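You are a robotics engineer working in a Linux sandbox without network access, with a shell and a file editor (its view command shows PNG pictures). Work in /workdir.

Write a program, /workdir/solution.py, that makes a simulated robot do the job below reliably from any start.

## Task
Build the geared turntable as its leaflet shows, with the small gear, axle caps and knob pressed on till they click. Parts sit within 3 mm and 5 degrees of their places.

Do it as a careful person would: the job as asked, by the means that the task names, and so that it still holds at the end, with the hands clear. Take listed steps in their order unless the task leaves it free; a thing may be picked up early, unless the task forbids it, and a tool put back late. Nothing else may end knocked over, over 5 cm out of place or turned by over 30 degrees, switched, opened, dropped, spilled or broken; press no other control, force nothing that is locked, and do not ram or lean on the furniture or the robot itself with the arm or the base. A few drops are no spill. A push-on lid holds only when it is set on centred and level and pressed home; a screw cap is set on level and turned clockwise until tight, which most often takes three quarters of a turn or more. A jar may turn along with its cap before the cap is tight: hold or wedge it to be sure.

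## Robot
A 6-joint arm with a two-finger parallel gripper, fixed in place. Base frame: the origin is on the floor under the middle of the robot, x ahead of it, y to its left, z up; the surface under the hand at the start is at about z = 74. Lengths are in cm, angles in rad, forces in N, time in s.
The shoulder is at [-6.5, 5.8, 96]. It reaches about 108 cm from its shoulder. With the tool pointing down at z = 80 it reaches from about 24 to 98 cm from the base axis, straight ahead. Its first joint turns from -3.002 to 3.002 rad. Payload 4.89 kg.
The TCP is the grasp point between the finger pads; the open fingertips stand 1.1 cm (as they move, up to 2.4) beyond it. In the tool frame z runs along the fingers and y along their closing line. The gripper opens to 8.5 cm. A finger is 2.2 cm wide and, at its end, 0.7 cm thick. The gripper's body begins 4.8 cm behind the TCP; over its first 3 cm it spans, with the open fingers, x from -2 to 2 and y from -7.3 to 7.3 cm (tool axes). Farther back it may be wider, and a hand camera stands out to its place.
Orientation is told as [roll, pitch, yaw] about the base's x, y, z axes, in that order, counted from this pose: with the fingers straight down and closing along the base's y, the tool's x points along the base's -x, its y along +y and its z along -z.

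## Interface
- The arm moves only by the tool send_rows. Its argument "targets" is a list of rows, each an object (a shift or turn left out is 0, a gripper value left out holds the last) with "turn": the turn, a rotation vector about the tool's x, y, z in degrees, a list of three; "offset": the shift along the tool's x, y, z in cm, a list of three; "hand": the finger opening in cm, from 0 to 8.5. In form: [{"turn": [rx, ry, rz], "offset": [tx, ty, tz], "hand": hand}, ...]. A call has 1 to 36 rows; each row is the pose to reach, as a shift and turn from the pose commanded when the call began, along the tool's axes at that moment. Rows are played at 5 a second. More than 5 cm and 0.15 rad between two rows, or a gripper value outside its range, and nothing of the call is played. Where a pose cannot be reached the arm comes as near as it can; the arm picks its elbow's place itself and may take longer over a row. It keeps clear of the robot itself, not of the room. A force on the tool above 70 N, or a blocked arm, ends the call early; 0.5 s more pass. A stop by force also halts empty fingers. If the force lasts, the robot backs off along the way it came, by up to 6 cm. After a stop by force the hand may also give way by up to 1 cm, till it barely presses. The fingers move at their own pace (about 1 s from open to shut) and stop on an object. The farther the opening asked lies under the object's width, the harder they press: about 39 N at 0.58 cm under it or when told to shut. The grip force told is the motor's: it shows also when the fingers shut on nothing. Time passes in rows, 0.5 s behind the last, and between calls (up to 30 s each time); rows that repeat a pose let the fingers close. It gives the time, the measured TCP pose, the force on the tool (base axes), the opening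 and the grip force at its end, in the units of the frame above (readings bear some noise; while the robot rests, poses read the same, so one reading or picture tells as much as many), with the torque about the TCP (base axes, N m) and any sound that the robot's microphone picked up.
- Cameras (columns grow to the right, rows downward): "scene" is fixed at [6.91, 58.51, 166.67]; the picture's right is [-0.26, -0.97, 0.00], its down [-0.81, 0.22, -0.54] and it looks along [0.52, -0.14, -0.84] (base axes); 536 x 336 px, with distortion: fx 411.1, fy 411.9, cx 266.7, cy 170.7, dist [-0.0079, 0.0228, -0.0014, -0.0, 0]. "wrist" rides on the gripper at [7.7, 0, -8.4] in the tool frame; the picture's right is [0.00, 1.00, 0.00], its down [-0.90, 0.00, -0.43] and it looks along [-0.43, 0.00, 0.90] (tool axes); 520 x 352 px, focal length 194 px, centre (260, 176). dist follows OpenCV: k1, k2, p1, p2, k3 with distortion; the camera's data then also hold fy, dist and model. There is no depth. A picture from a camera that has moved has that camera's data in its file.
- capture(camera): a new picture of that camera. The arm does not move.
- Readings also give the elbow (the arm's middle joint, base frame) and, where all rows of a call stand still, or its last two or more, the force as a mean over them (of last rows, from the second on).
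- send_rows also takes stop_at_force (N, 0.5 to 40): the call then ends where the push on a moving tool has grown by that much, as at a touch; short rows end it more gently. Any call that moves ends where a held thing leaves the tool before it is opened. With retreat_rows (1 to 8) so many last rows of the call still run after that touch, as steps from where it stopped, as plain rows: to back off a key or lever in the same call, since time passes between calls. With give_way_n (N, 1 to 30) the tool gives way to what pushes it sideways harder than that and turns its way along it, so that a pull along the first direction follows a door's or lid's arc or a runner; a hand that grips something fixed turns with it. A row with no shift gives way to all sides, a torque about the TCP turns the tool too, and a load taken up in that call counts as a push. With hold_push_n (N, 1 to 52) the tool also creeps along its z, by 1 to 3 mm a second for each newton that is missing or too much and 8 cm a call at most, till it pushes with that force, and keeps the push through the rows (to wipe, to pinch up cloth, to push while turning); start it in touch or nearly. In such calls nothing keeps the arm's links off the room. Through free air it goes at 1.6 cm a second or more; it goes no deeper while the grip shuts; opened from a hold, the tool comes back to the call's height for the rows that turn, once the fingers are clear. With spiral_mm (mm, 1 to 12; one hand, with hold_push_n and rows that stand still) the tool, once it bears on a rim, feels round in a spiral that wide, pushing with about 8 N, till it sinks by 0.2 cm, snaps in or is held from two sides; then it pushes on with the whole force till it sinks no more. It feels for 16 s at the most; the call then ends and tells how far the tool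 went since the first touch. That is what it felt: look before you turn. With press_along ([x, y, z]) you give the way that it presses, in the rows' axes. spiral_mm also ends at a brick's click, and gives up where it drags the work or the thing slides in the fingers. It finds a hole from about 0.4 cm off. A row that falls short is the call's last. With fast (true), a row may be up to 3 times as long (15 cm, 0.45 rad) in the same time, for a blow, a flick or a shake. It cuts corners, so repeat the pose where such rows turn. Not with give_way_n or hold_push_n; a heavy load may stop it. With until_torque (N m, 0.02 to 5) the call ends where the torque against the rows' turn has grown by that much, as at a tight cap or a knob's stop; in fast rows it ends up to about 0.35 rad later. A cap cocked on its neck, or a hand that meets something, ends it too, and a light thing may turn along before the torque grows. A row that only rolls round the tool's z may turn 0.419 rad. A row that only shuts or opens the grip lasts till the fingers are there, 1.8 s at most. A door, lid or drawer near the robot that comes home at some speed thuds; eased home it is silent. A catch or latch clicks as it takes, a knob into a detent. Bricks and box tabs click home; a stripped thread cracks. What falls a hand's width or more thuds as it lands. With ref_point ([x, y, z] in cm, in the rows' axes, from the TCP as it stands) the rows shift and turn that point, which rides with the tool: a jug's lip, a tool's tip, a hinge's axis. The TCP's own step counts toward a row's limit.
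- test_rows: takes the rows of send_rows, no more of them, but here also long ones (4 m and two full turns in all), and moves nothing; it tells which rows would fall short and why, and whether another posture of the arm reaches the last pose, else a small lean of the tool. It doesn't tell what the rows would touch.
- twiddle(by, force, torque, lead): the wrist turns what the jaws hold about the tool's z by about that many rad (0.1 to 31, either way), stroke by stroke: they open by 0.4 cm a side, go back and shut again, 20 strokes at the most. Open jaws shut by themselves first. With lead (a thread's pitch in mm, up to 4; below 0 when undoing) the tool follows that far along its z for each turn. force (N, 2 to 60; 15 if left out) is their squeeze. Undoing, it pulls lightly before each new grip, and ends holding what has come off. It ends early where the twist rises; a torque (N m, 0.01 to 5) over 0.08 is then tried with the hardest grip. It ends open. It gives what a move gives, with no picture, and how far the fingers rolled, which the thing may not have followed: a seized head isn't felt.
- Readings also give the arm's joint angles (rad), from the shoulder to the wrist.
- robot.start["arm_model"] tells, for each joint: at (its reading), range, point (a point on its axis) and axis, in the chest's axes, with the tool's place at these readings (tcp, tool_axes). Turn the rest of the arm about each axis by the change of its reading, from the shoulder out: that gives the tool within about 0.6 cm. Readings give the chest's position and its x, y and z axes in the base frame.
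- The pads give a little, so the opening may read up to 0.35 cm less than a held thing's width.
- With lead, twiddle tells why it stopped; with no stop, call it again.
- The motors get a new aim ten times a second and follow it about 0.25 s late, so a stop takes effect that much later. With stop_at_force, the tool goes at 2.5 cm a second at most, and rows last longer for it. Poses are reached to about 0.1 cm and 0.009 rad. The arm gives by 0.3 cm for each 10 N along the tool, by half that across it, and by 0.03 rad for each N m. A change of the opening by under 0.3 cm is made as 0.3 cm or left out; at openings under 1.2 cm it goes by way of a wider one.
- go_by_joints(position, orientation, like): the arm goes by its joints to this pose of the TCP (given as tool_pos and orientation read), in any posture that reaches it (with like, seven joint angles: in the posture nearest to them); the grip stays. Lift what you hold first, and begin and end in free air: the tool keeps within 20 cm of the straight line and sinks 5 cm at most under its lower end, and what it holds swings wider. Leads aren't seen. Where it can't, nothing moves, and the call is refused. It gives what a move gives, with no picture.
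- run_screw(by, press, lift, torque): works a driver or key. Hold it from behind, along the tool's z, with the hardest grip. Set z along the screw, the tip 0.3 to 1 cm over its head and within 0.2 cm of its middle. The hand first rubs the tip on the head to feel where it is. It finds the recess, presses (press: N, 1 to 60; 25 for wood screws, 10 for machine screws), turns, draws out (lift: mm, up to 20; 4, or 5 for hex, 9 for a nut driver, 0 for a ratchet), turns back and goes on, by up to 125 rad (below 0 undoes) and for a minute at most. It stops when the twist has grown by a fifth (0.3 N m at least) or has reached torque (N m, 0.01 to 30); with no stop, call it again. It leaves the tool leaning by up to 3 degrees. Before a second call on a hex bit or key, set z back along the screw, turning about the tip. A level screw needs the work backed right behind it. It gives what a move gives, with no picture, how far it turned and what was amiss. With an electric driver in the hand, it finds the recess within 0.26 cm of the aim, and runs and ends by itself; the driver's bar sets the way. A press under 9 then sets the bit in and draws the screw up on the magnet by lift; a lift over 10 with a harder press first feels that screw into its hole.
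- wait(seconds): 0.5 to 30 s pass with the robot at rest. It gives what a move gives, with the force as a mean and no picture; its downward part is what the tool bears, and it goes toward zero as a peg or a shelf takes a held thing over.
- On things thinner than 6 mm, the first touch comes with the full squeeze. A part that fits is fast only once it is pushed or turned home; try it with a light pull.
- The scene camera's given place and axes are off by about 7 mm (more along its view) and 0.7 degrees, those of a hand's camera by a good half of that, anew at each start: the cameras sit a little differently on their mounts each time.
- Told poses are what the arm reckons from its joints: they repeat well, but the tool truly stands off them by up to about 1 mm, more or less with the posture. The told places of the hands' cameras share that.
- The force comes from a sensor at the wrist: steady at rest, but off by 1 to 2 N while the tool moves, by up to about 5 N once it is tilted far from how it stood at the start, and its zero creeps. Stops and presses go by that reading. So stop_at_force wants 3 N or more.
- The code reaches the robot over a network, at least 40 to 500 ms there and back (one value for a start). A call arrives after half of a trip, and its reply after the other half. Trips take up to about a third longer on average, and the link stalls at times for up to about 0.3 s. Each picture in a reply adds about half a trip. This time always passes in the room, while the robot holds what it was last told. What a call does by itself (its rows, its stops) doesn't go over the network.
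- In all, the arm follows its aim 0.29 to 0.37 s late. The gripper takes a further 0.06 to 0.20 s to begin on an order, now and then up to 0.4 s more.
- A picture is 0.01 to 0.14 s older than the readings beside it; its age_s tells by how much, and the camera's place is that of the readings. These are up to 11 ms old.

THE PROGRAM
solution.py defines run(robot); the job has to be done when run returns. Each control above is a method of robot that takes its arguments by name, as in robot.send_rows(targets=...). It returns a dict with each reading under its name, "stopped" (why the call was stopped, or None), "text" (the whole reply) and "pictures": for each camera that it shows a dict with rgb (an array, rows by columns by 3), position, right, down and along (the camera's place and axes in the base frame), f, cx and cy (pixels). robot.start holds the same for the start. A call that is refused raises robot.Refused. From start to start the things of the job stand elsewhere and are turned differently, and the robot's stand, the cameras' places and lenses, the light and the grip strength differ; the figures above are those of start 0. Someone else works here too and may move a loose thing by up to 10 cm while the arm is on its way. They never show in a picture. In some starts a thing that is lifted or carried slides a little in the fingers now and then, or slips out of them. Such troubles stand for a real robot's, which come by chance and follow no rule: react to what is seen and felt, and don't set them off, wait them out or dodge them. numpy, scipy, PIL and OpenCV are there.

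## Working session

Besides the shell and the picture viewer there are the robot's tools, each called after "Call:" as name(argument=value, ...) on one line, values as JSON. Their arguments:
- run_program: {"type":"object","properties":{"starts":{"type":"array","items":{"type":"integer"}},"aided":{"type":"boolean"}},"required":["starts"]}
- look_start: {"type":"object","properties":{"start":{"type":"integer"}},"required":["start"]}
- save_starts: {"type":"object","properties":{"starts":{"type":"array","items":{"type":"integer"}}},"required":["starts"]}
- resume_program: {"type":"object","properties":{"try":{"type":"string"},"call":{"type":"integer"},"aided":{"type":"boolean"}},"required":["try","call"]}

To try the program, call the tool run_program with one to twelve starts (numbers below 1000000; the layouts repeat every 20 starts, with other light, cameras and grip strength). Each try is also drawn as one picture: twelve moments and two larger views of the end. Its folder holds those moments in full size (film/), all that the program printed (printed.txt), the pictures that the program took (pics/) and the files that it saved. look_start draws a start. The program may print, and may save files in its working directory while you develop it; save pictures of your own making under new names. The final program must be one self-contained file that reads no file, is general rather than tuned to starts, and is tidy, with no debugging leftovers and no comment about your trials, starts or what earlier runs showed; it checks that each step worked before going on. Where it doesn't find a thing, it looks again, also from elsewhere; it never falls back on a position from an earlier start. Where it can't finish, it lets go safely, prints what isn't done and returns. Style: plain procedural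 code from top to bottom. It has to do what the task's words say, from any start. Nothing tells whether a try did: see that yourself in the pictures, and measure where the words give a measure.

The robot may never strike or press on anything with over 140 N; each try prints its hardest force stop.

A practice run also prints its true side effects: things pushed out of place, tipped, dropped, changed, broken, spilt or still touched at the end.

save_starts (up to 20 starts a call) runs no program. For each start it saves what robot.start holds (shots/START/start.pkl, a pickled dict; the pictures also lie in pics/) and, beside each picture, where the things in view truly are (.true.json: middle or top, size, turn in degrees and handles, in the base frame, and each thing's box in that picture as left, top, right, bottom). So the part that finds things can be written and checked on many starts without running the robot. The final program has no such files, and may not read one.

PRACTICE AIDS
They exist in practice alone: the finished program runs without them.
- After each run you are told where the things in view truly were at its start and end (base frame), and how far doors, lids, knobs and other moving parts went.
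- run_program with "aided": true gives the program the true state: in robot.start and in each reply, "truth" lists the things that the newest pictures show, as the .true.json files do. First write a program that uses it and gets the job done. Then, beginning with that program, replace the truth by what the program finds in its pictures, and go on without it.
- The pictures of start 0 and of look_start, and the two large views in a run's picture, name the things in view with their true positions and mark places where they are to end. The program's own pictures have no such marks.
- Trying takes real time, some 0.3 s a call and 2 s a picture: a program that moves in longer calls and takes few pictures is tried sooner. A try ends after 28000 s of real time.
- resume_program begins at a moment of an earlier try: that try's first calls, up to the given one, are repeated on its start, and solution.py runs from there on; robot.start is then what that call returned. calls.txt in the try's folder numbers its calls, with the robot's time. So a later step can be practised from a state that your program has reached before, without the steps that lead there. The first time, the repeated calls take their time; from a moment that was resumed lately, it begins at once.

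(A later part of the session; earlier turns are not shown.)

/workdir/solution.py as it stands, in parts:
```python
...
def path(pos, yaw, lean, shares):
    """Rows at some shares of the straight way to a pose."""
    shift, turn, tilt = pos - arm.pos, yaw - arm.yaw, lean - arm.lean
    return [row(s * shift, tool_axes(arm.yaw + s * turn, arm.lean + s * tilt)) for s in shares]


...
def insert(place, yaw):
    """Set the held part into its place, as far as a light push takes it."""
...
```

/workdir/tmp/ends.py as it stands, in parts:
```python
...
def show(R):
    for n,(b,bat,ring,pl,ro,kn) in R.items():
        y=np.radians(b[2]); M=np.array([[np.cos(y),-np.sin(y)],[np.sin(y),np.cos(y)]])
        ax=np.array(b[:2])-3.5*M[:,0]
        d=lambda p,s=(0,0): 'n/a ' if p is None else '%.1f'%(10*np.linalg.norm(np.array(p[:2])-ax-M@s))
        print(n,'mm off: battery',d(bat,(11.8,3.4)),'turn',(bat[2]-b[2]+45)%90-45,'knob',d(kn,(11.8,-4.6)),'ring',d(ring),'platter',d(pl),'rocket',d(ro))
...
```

View /workdir/tmp/inner.png

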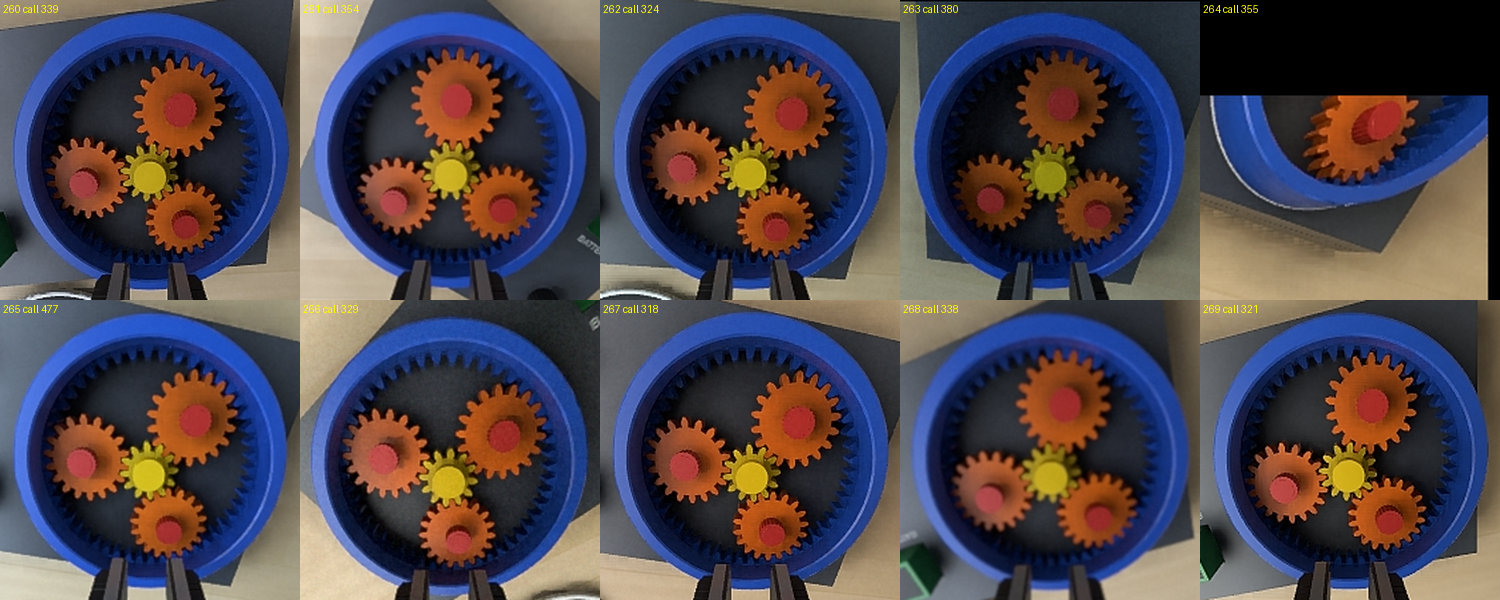

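```bash
cd /workdir && python - <<'EOF'
import glob
from PIL import Image, ImageDraw
tiles=[]
for d in sorted(glob.glob('runs/048_start*')):
    p=sorted(glob.glob(d+'/film/*.png'))[-1]
    t=Image.open(p).convert('RGB'); t=t.resize((400,int(400*t.height/t.width)),Image.LANCZOS)
    ImageDraw.Draw(t).text((3,3),d[-3:]+' end',fill=(255,255,0)); tiles.append(t)
w,h=tiles[0].size
ps=sorted(glob.glob('runs/048_start264/pics/*.png'),key=lambda p:int(p.split('/')[-1].split('_')[0]))
k=[i for i,p in enumerate(ps) if '404_' in p][0]
for p in ps[k-2:k]:
    t=Image.open(p).convert('RGB').resize((w,h),Image.LANCZOS); ImageDraw.Draw(t).text((3,3),'264 '+p.split('/')[-1],fill=(255,255,0)); tiles.append(t)
out=Image.new('RGB',(4*w,3*h))
for i,t in enumerate(tiles): out.paste(t,(w*(i%4),h*(i//4)))
out.save('tmp/ends.png'); print(out.size)
EOF
```

```text
(1600, 750)
```

View /workdir/tmp/ends.png

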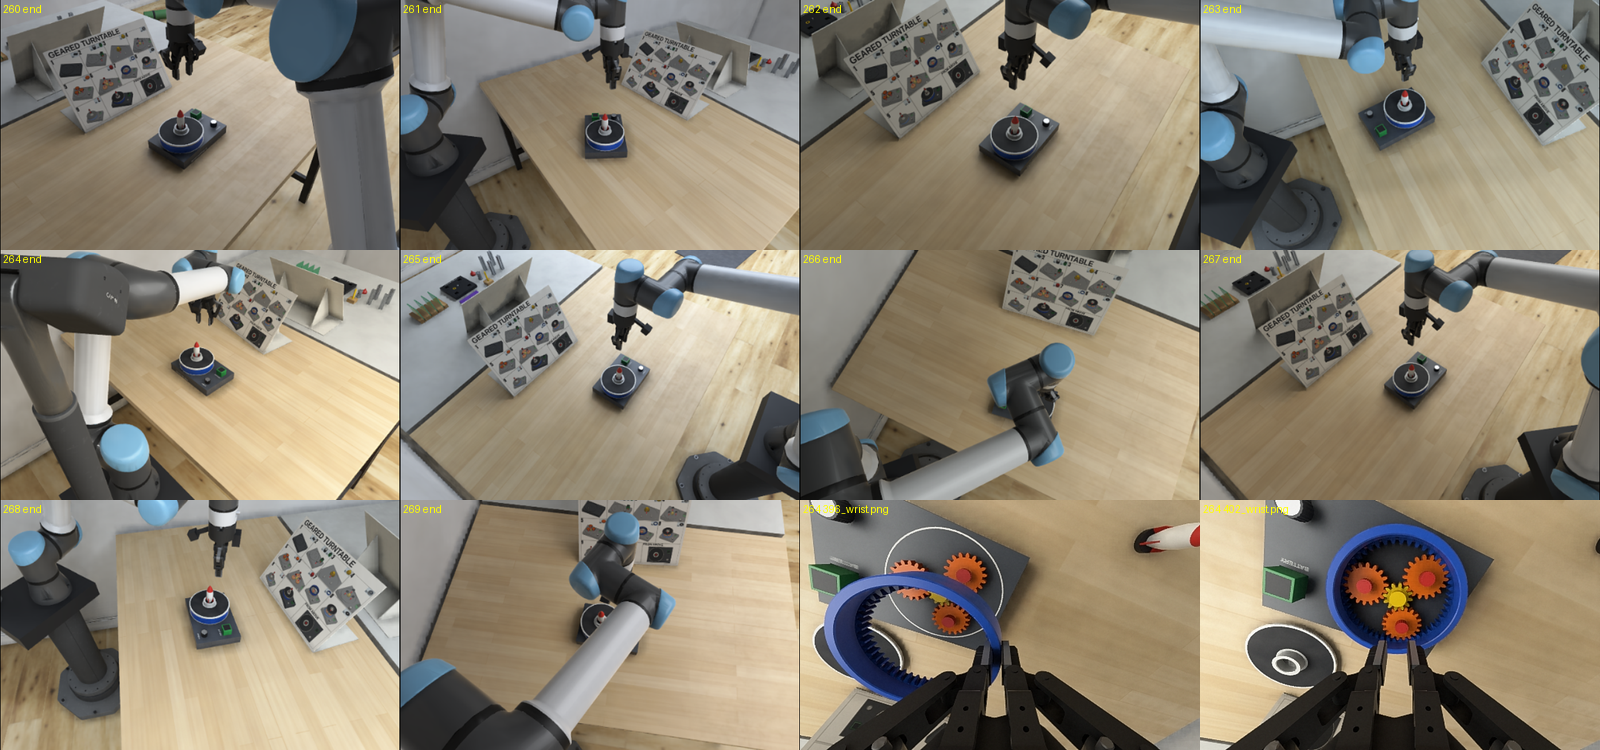

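Call:
run_program(starts=[270,271,272,273,274,275,276,277,278,279])

```text
start 270: the program ran to its end; ended at 702 s after 386 calls; force stops 0; side effects: none; picture: runs/049_start270/film.png
truly, at the start (base frame, cm): turntable base middle [61.5, 30.2, 76.8], turned -48.0 degrees; battery middle [75.6, 20.5, 76.0], turned 78.0 degrees; axle bearing middle [54.4, 16.5, 74.3], turned 103.0 degrees; planet gear middle [43.9, 37.3, 74.5], turned 142.0 degrees; axle bearing middle [35.9, 47.6, 74.3], turned 30.0 degrees; planet gear middle [26.7, 31.8, 74.5], turned -119.0 degrees; axle bearing middle [51.9, 46.2, 74.3], turned 57.0 degrees; planet gear middle [36.4, 61.8, 74.5], turned 85.0 degrees; ring gear middle [82.0, -0.4, 75.5], turned 114.0 degrees; platter middle [82.6, 35.6, 75.3], turned 126.0 degrees; model rocket middle [95.9, 26.1, 78.2], turned 37.0 degrees; axle cap middle [74.9, 43.9, 74.5], turned -119.0 degrees; axle cap middle [62.9, 47.8, 74.5], turned 22.0 degrees; axle cap middle [18.7, 49.0, 74.5], turned -135.0 degrees; small gear middle [21.4, 44.8, 75.0], turned 47.0 degrees; speed knob middle [86.1, 15.2, 74.9], turned -45.0 degrees
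truly, at the end (base frame, cm): turntable base middle [61.7, 30.4, 76.8], turned -48.0 degrees; battery middle [69.7, 26.5, 78.0], turned 132.0 degrees; ring gear middle [59.4, 33.1, 79.1], turned 144.0 degrees; platter middle [59.3, 33.0, 81.3], turned 133.0 degrees; model rocket middle [59.3, 32.9, 85.4], turned 51.0 degrees; speed knob middle [63.8, 21.1, 78.7], turned -36.0 degrees; turntable leaflet middle [81.2, 66.8, 87.3], turned -47.0 degrees
The turntable is built.

start 271: the program ran to its end; ended at 900 s after 407 calls; force stops 0; side effects: none; picture: runs/049_start271/film.png
truly, at the start (base frame, cm): turntable base middle [62.9, 22.6, 76.8], turned -136.0 degrees; battery middle [63.7, 5.2, 76.0], turned -52.0 degrees; axle bearing middle [55.3, 59.7, 74.3], turned -48.0 degrees; planet gear middle [39.7, 37.9, 74.5], turned -179.0 degrees; axle bearing middle [60.5, 43.9, 74.3], turned -21.0 degrees; planet gear middle [51.6, 48.7, 74.5], turned 161.0 degrees; axle bearing middle [48.3, 32.3, 74.3], turned -36.0 degrees; planet gear middle [28.4, 56.7, 74.5], turned 55.0 degrees; ring gear middle [93.0, 14.7, 75.5], turned -128.0 degrees; platter middle [84.6, 36.4, 75.3], turned -50.0 degrees; model rocket middle [70.1, 44.3, 78.2], turned -23.0 degrees; axle cap middle [61.8, 39.4, 74.5], turned 45.0 degrees; axle cap middle [49.4, 57.0, 74.5], turned -50.0 degrees; axle cap middle [51.3, 64.3, 74.5], turned 16.0 degrees; small gear middle [36.3, 64.9, 75.0], turned 18.0 degrees; speed knob middle [52.7, 30.9, 74.9], turned -137.0 degrees
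truly, at the end (base frame, cm): turntable base middle [62.8, 22.6, 76.8], turned -136.0 degrees; battery middle [59.2, 14.4, 78.0], turned -45.0 degrees; ring gear middle [65.4, 25.1, 79.1], turned -88.0 degrees; platter middle [65.3, 25.1, 81.3], turned -52.0 degrees; model rocket middle [65.2, 25.0, 85.4], turned -35.0 degrees; speed knob middle [53.6, 20.1, 78.7], turned -120.0 degrees
bearing: it slid between the fingers
planet: it does not stand where it was seen
The turntable is built.

start 272: the program ran to its end; ended at 873 s after 402 calls; force stops 0; side effects: none; picture: runs/049_start272/film.png
truly, at the start (base frame, cm): turntable base middle [59.5, 13.6, 76.8], turned 105.0 degrees; battery middle [81.4, 44.0, 76.0], turned -7.0 degrees; axle bearing middle [48.2, 27.3, 74.3], turned 82.0 degrees; planet gear middle [77.4, 22.9, 74.5], turned 107.0 degrees; axle bearing middle [39.2, 59.4, 74.3], turned 92.0 degrees; planet gear middle [69.6, 38.6, 74.5], turned -151.0 degrees; axle bearing middle [62.1, 61.7, 74.3], turned -76.0 degrees; planet gear middle [49.9, 40.2, 74.5], turned -179.0 degrees; ring gear middle [95.7, 8.0, 75.5], turned -54.0 degrees; platter middle [90.4, 29.7, 75.3], turned -42.0 degrees; model rocket middle [55.4, 47.8, 78.2], turned -117.0 degrees; axle cap middle [72.4, 46.0, 74.5], turned -165.0 degrees; axle cap middle [53.0, 54.1, 74.5], turned -20.0 degrees; axle cap middle [52.0, 30.2, 74.5], turned 124.0 degrees; small gear middle [48.5, 51.1, 75.0], turned 119.0 degrees; speed knob middle [80.1, 15.3, 74.9], turned -55.0 degrees
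truly, at the end (base frame, cm): turntable base middle [54.6, 9.9, 76.8], turned 105.0 degrees; battery middle [49.2, 17.0, 78.0], turned 16.0 degrees; ring gear middle [55.5, 6.4, 79.1], turned -94.0 degrees; platter middle [55.5, 6.4, 81.3], turned -54.0 degrees; model rocket middle [55.5, 6.4, 85.4], turned -158.0 degrees; speed knob middle [56.9, 19.1, 78.7], turned -45.0 degrees
base: it is not where it was
planet: it slid between the fingers
The turntable is built.

start 273: the program ran to its end; ended at 944 s after 450 calls; force stops 0; side effects: none; picture: runs/049_start273/film.png
truly, at the start (base frame, cm): turntable base middle [59.3, -7.4, 76.8], turned 148.0 degrees; battery middle [77.8, -9.4, 76.0], turned 110.0 degrees; axle bearing middle [74.7, 22.3, 74.3], turned 114.0 degrees; planet gear middle [57.0, 15.4, 74.5], turned 106.0 degrees; axle bearing middle [72.0, 17.4, 74.3], turned -18.0 degrees; planet gear middle [94.5, -4.5, 74.5], turned 166.0 degrees; axle bearing middle [88.3, 27.4, 74.3], turned -29.0 degrees; planet gear middle [86.9, 10.4, 74.5], turned 43.0 degrees; ring gear middle [66.6, -39.8, 75.5], turned 17.0 degrees; platter middle [88.5, -25.8, 75.3], turned -101.0 degrees; model rocket middle [75.6, 11.1, 78.2], turned -145.0 degrees; axle cap middle [80.9, 31.6, 74.5], turned -64.0 degrees; axle cap middle [67.6, 12.6, 74.5], turned -145.0 degrees; axle cap middle [95.9, 14.8, 74.5], turned 92.0 degrees; small gear middle [80.3, -0.1, 75.0], turned -124.0 degrees; speed knob middle [76.5, -18.2, 74.9], turned 64.0 degrees
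truly, at the end (base frame, cm): turntable base middle [59.2, -7.4, 76.8], turned 148.0 degrees; battery middle [50.3, -5.9, 78.0], turned 58.0 degrees; ring gear middle [62.3, -9.2, 79.1], turned 39.0 degrees; platter middle [62.2, -9.2, 81.3], turned -93.0 degrees; model rocket middle [62.2, -9.2, 85.4], turned -165.0 degrees; speed knob middle [54.6, 0.9, 78.7], turned 76.0 degrees
knob: it slid between the fingers
bearing: it slid between the fingers
planet: it does not stand where it was seen
ring: it slid between the fingers
The turntable is built.

start 274: the program ran to its end; ended at 713 s after 384 calls; force stops 0; side effects: none; picture: runs/049_start274/film.png
truly, at the start (base frame, cm): turntable base middle [52.7, 28.3, 76.8], turned -42.0 degrees; battery middle [66.5, 47.7, 76.0], turned 55.0 degrees; axle bearing middle [40.0, 62.2, 74.3], turned -74.0 degrees; planet gear middle [46.6, 69.4, 74.5], turned 164.0 degrees; axle bearing middle [19.4, 32.8, 74.3], turned -176.0 degrees; planet gear middle [53.6, 59.2, 74.5], turned 67.0 degrees; axle bearing middle [20.0, 61.8, 74.3], turned 140.0 degrees; planet gear middle [43.3, 50.8, 74.5], turned -121.0 degrees; ring gear middle [77.3, 8.1, 75.5], turned -138.0 degrees; platter middle [72.3, 36.6, 75.3], turned -54.0 degrees; model rocket middle [63.0, 54.6, 78.2], turned -175.0 degrees; axle cap middle [20.2, 38.8, 74.5], turned 83.0 degrees; axle cap middle [55.4, 45.4, 74.5], turned 4.0 degrees; axle cap middle [50.6, 47.8, 74.5], turned -115.0 degrees; small gear middle [34.1, 36.1, 75.0], turned 66.0 degrees; speed knob middle [86.5, 31.9, 74.9], turned -22.0 degrees
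truly, at the end (base frame, cm): turntable base middle [52.3, 28.2, 76.8], turned -42.0 degrees; battery middle [60.7, 25.1, 78.0], turned 138.0 degrees; ring gear middle [49.8, 30.5, 79.1], turned -114.0 degrees; platter middle [49.7, 30.5, 81.3], turned -48.0 degrees; model rocket middle [49.6, 30.5, 85.4], turned 175.0 degrees; speed knob middle [55.4, 19.2, 78.7], turned -23.0 degrees
sun: it does not stand where it was seen
The turntable is built.

start 275: the program ran to its end; ended at 1139 s after 557 calls; force stops 0; side effects: none; picture: runs/049_start275/film.png
truly, at the start (base frame, cm): turntable base middle [54.3, 39.3, 76.8], turned -43.0 degrees; battery middle [62.3, 23.0, 76.0], turned 96.0 degrees; axle bearing middle [52.4, 23.2, 74.3], turned 42.0 degrees; planet gear middle [36.4, 64.7, 74.5], turned -74.0 degrees; axle bearing middle [69.0, 49.9, 74.3], turned -123.0 degrees; planet gear middle [35.1, 32.7, 74.5], turned 167.0 degrees; planet gear middle [34.2, 53.9, 74.5], turned -135.0 degrees; ring gear middle [80.2, 19.9, 75.5], turned -43.0 degrees; platter middle [77.5, 40.9, 75.3], turned 46.0 degrees; model rocket middle [58.1, 62.4, 78.2], turned 15.0 degrees; small gear middle [63.6, 53.1, 75.0], turned -157.0 degrees; speed knob middle [97.0, 17.5, 74.9], turned -43.0 degrees
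truly, at the end (base frame, cm): turntable base middle [54.2, 39.2, 76.8], turned -43.0 degrees; battery middle [62.6, 36.0, 78.0], turned 137.0 degrees; ring gear middle [51.6, 41.6, 79.1], turned -17.0 degrees; platter middle [51.6, 41.5, 81.3], turned 58.0 degrees; model rocket middle [51.6, 41.5, 85.4], turned 8.0 degrees; speed knob middle [57.2, 30.2, 78.7], turned -27.0 degrees; turntable leaflet middle [85.8, 63.2, 87.3], turned -46.0 degrees
planet: it does not stand where it was seen
planet: it slid between the fingers
planet: it slid between the fingers
cap: it slipped out of the fingers
The turntable is built.

start 276: the program ran to its end; ended at 790 s after 375 calls; force stops 0; side effects: none; picture: runs/049_start276/film.png
truly, at the start (base frame, cm): turntable base middle [52.7, 34.3, 76.8], turned -45.0 degrees; battery middle [58.8, 15.5, 76.0], turned 123.0 degrees; axle bearing middle [38.8, 60.1, 74.3], turned 145.0 degrees; planet gear middle [64.9, 52.8, 74.5], turned -51.0 degrees; axle bearing middle [41.2, 48.6, 74.3], turned -89.0 degrees; planet gear middle [35.4, 52.4, 74.5], turned -50.0 degrees; axle bearing middle [47.0, 56.7, 74.3], turned 158.0 degrees; planet gear middle [25.2, 58.2, 74.5], turned 75.0 degrees; ring gear middle [93.6, 21.2, 75.5], turned 36.0 degrees; platter middle [77.0, 36.9, 75.3], turned -55.0 degrees; model rocket middle [65.3, 24.4, 78.2], turned 83.0 degrees; axle cap middle [36.9, 72.0, 74.5], turned -37.0 degrees; axle cap middle [36.3, 19.3, 74.5], turned -60.0 degrees; axle cap middle [35.9, 29.0, 74.5], turned 22.0 degrees; small gear middle [42.8, 25.9, 75.0], turned -105.0 degrees; speed knob middle [50.7, 15.7, 74.9], turned -68.0 degrees
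truly, at the end (base frame, cm): turntable base middle [52.6, 34.2, 76.8], turned -45.0 degrees; battery middle [61.0, 30.8, 78.0], turned 135.0 degrees; ring gear middle [50.2, 36.7, 79.1], turned 42.0 degrees; platter middle [50.2, 36.7, 81.3], turned -43.0 degrees; model rocket middle [50.1, 36.7, 85.4], turned 101.0 degrees; speed knob middle [55.3, 25.1, 78.7], turned -59.0 degrees; turntable leaflet middle [80.2, 66.2, 87.3], turned -41.0 degrees
The turntable is built.

start 277: the program ran to its end; ended at 954 s after 416 calls; force stops 0; side effects: none; picture: runs/049_start277/film.png
truly, at the start (base frame, cm): turntable base middle [30.0, -50.2, 76.8], turned -21.0 degrees; battery middle [37.5, -70.3, 76.0], turned 69.0 degrees; axle bearing middle [81.4, -39.3, 74.3], turned -19.0 degrees; planet gear middle [77.5, -50.8, 74.5], turned -41.0 degrees; axle bearing middle [48.2, -39.6, 74.3], turned -173.0 degrees; planet gear middle [58.8, -44.6, 74.5], turned -48.0 degrees; axle bearing middle [63.0, -67.4, 74.3], turned -91.0 degrees; planet gear middle [57.9, -55.2, 74.5], turned -4.0 degrees; ring gear middle [12.9, -71.2, 75.5], turned -24.0 degrees; platter middle [51.0, -74.3, 75.3], turned -131.0 degrees; model rocket middle [74.1, -40.5, 78.2], turned -148.0 degrees; axle cap middle [68.6, -44.2, 74.5], turned 109.0 degrees; axle cap middle [54.4, -37.5, 74.5], turned -175.0 degrees; axle cap middle [54.5, -49.1, 74.5], turned -161.0 degrees; small gear middle [66.8, -28.2, 75.0], turned -94.0 degrees; speed knob middle [43.3, -41.2, 74.9], turned 31.0 degrees
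truly, at the end (base frame, cm): turntable base middle [30.0, -50.1, 76.8], turned -20.0 degrees; battery middle [39.0, -49.8, 78.0], turned 69.0 degrees; ring gear middle [26.8, -49.0, 79.1], turned -9.0 degrees; platter middle [26.7, -48.9, 81.3], turned -143.0 degrees; model rocket middle [26.7, -48.8, 85.4], turned 176.0 degrees; speed knob middle [36.1, -57.3, 78.7], turned 4.0 degrees
battery: it does not stand where it was seen
battery: it does not go in
platter: it slipped out of the fingers
The turntable is built.

start 278: the program ran to its end; ended at 801 s after 397 calls; force stops 0; side effects: none; picture: runs/049_start278/film.png
truly, at the start (base frame, cm): turntable base middle [56.4, 9.3, 76.8], turned -82.0 degrees; battery middle [72.6, 37.5, 76.0], turned 97.0 degrees; axle bearing middle [39.3, 29.6, 74.3], turned -102.0 degrees; planet gear middle [73.1, 22.1, 74.5], turned -47.0 degrees; axle bearing middle [65.5, 40.0, 74.3], turned 65.0 degrees; planet gear middle [48.0, 65.3, 74.5], turned 155.0 degrees; axle bearing middle [68.6, 58.7, 74.3], turned 70.0 degrees; planet gear middle [39.8, 56.8, 74.5], turned 137.0 degrees; ring gear middle [82.7, -2.0, 75.5], turned -4.0 degrees; platter middle [87.9, 27.6, 75.3], turned 33.0 degrees; model rocket middle [50.8, 55.3, 78.2], turned 164.0 degrees; axle cap middle [31.0, 36.6, 74.5], turned -141.0 degrees; axle cap middle [35.6, 37.4, 74.5], turned 105.0 degrees; axle cap middle [57.9, 60.7, 74.5], turned 143.0 degrees; small gear middle [25.0, 42.6, 75.0], turned -84.0 degrees; speed knob middle [65.9, 22.5, 74.9], turned 47.0 degrees
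truly, at the end (base frame, cm): turntable base middle [56.2, 9.2, 76.8], turned -81.0 degrees; battery middle [60.9, 1.6, 78.0], turned 99.0 degrees; ring gear middle [55.6, 12.6, 79.1], turned 12.0 degrees; platter middle [55.6, 12.7, 81.3], turned 28.0 degrees; model rocket middle [55.6, 12.7, 85.4], turned 127.0 degrees; speed knob middle [53.0, 0.3, 78.7], turned 75.0 degrees
knob: it was hemmed in
knob: it was hemmed in
battery: it does not stand where it was seen
The turntable is built.

start 279: the program ran to its end; ended at 875 s after 447 calls; force stops 0; side effects: none; picture: runs/049_start279/film.png
truly, at the start (base frame, cm): turntable base middle [56.5, 23.8, 76.8], turned 52.0 degrees; battery middle [75.2, 21.6, 76.0], turned 12.0 degrees; axle bearing middle [32.4, 60.1, 74.3], turned 159.0 degrees; planet gear middle [42.1, 54.0, 74.5], turned 34.0 degrees; axle bearing middle [55.8, 42.9, 74.3], turned -104.0 degrees; planet gear middle [65.4, 47.9, 74.5], turned 131.0 degrees; axle bearing middle [45.0, 41.8, 74.3], turned -176.0 degrees; planet gear middle [63.0, 57.2, 74.5], turned 87.0 degrees; ring gear middle [95.7, 27.6, 75.5], turned 89.0 degrees; platter middle [81.1, 42.3, 75.3], turned -52.0 degrees; model rocket middle [39.4, 35.0, 78.2], turned -61.0 degrees; axle cap middle [40.2, 47.4, 74.5], turned -87.0 degrees; axle cap middle [34.8, 72.6, 74.5], turned -134.0 degrees; small gear middle [23.2, 35.4, 75.0], turned -106.0 degrees; speed knob middle [44.9, 29.7, 74.9], turned 30.0 degrees
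truly, at the end (base frame, cm): turntable base middle [56.5, 23.6, 76.8], turned 51.0 degrees; battery middle [59.0, 32.3, 78.0], turned 51.0 degrees; ring gear middle [54.4, 21.0, 79.1], turned 40.0 degrees; platter middle [54.3, 20.9, 81.3], turned -53.0 degrees; model rocket middle [54.3, 20.9, 85.4], turned -16.0 degrees; speed knob middle [65.3, 27.2, 78.7], turned 46.0 degrees
bearing: it does not stand where it was seen
platter: it slipped out of the fingers
rocket: it slipped out of the fingers
The turntable is built.
```

```bash
cd /workdir && python - <<'EOF'
import sys; sys.path.insert(0,'tmp')
from ends import show
show({270:((61.7,30.4,-48),(69.7,26.5,132),(59.4,33.1),(59.3,33.0),(59.3,32.9),(63.8,21.1)),
271:((62.8,22.6,-136),(59.2,14.4,-45),(65.4,25.1),(65.3,25.1),(65.2,25.0),(53.6,20.1)),
272:((54.6,9.9,105),(49.2,17.0,16),(55.5,6.4),(55.5,6.4),(55.5,6.4),(56.9,19.1)),
273:((59.2,-7.4,148),(50.3,-5.9,58),(62.3,-9.2),(62.2,-9.2),(62.2,-9.2),(54.6,0.9)),
274:((52.3,28.2,-42),(60.7,25.1,138),(49.8,30.5),(49.7,30.5),(49.6,30.5),(55.4,19.2)),
275:((54.2,39.2,-43),(62.6,36.0,137),(51.6,41.6),(51.6,41.5),(51.6,41.5),(57.2,30.2)),
276:((52.6,34.2,-45),(61.0,30.8,135),(50.2,36.7),(50.2,36.7),(50.1,36.7),(55.3,25.1)),
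277:((30.0,-50.1,-20),(39.0,-49.8,69),(26.8,-49.0),(26.7,-48.9),(26.7,-48.8),(36.1,-57.3)),
278:((56.2,9.2,-81),(60.9,1.6,99),(55.6,12.6),(55.6,12.7),(55.6,12.7),(53.0,0.3)),
279:((56.5,23.6,51),(59.0,32.3,51),(54.4,21.0),(54.3,20.9),(54.3,20.9),(65.3,27.2))})
EOF
python tmp/inner.py 049 >/dev/null; python - <<'EOF'
import glob
from PIL import Image, ImageDraw
tiles=[]
num=lambda p:int(p.split('/')[-1].split('_')[0])
for d in sorted(glob.glob('/workdir/runs/049_start*')):
    p=sorted(glob.glob(d+'/pics/*wrist.png'),key=num)[-1]
    t=Image.open(p).convert('RGB').resize((300,203),Image.LANCZOS)
    ImageDraw.Draw(t).text((3,3),d[-3:]+' last',fill=(255,0,0)); tiles.append(t)
ps=sorted(glob.glob('/workdir/runs/049_start272/pics/*wrist.png'),key=num)[1:6]
for p in ps:
    t=Image.open(p).convert('RGB').resize((300,203),Image.LANCZOS); ImageDraw.Draw(t).text((3,3),'272 '+p.split('/')[-1],fill=(255,0,0)); tiles.append(t)
out=Image.new('RGB',(1500,600+3*203)); out.paste(Image.open('/workdir/tmp/inner.png'),(0,0))
for i,t in enumerate(tiles): out.paste(t,(300*(i%5),600+203*(i//5)))
out.save('/workdir/tmp/ends.png')
EOF
cat runs/049_start27*/printed.txt | sed 's/^[a-z]*: //' | sort | uniq -c; cat runs/048_start26*/printed.txt | sed 's/^[a-z]*: //' | sort | uniq -c
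md5sum solution.py runs/049_start270/solution.py runs/048_start260/solution.py; grep -nE "dbg|log_|truth|DBG|open\(|pickle" solution.py
```

```text
270 mm off: battery 0.8 turn 0 knob 0.6 ring 1.1 platter 0.6 rocket 1.2
271 mm off: battery 0.1 turn 1 knob 0.6 ring 1.1 platter 0.7 rocket 1.2
272 mm off: battery 0.5 turn 1 knob 0.1 ring 1.2 platter 1.2 rocket 1.2
273 mm off: battery 0.6 turn 0 knob 0.0 ring 1.4 platter 0.6 rocket 0.6
274 mm off: battery 0.8 turn 0 knob 0.3 ring 1.1 platter 0.4 rocket 1.1
275 mm off: battery 0.3 turn 0 knob 0.7 ring 0.4 platter 1.0 rocket 1.0
276 mm off: battery 1.4 turn 0 knob 0.9 ring 0.8 platter 0.8 rocket 0.4
277 mm off: battery 0.7 turn -1 knob 1.3 ring 1.3 platter 0.1 rocket 1.0
278 mm off: battery 0.8 turn 0 knob 0.5 ring 0.8 platter 0.7 rocket 0.7
279 mm off: battery 1.4 turn 0 knob 0.4 ring 1.6 platter 0.2 rocket 0.2
     10 The turntable is built.
      1 it does not go in
      7 it does not stand where it was seen
      1 it is not where it was
      7 it slid between the fingers
      4 it slipped out of the fingers
      2 it was hemmed in
     10 The turntable is built.
      1 it does not go in
      5 it does not stand where it was seen
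      2 it slid between the fingers
      2 it slipped out of the fingers
c009873b79abdf90a54932bce1d1d60a  solution.py
c009873b79abdf90a54932bce1d1d60a  runs/049_start270/solution.py
c009873b79abdf90a54932bce1d1d60a  runs/048_start260/solution.py
```

View /workdir/tmp/ends.png

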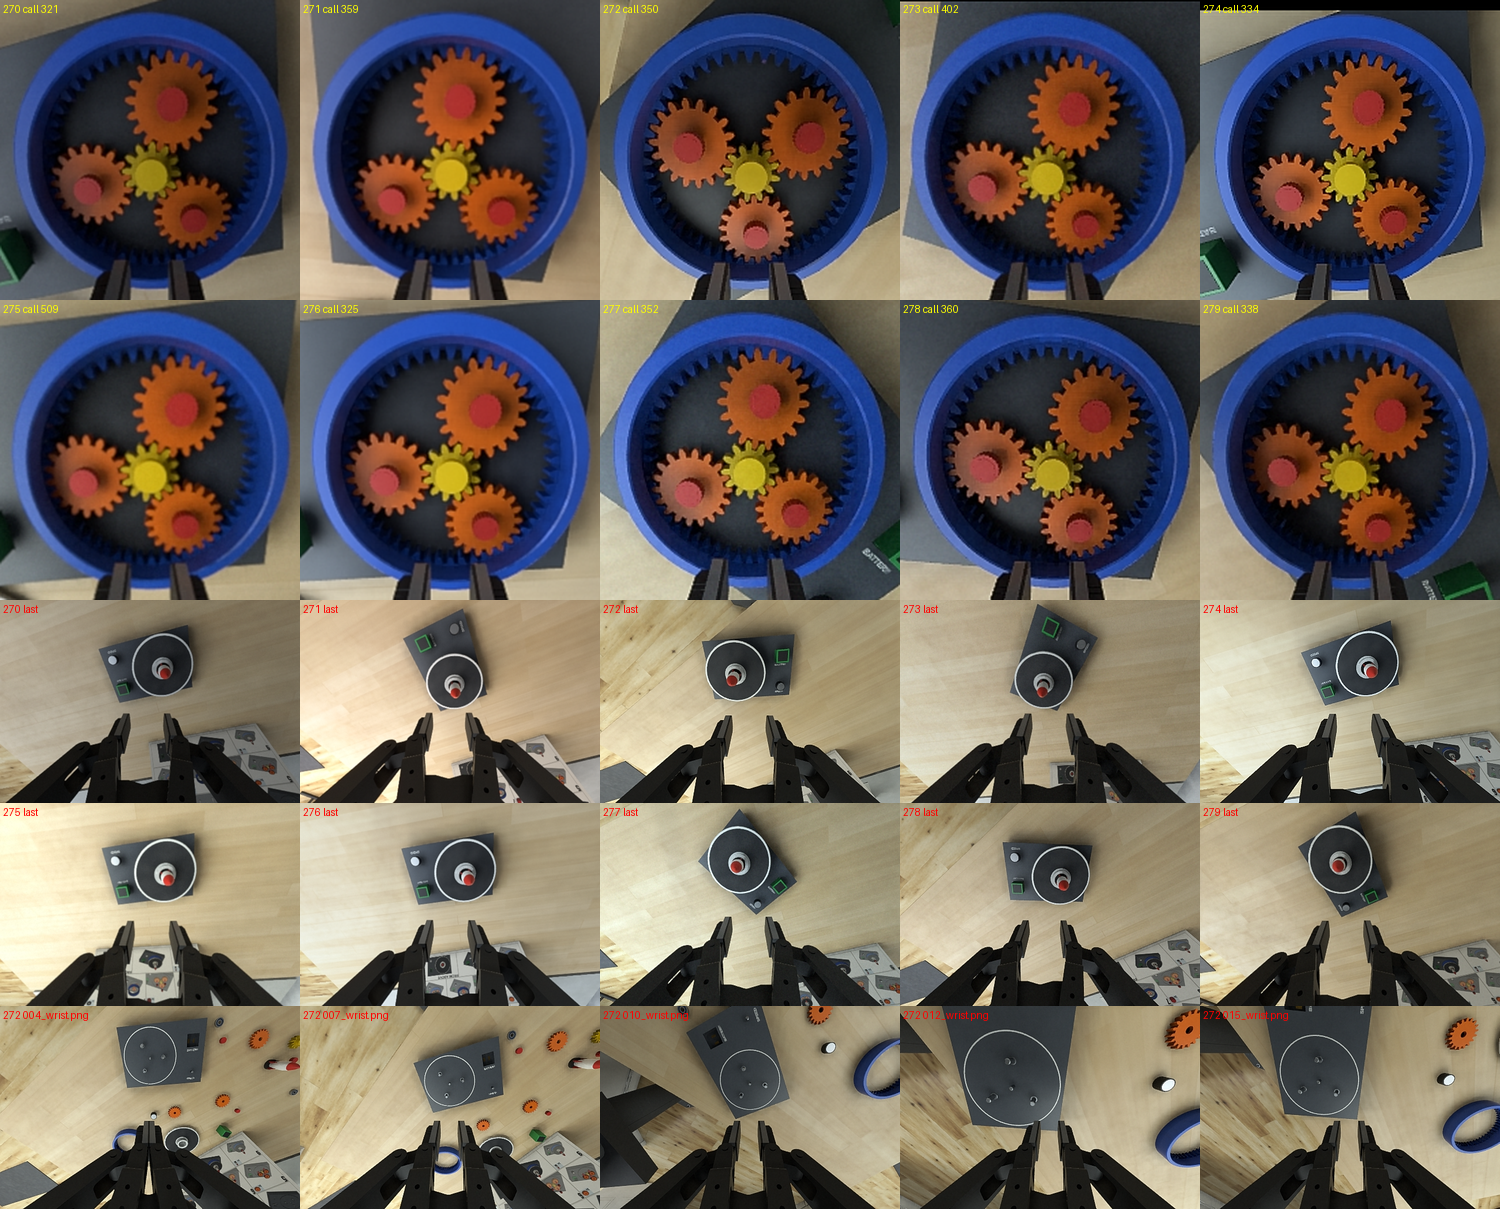

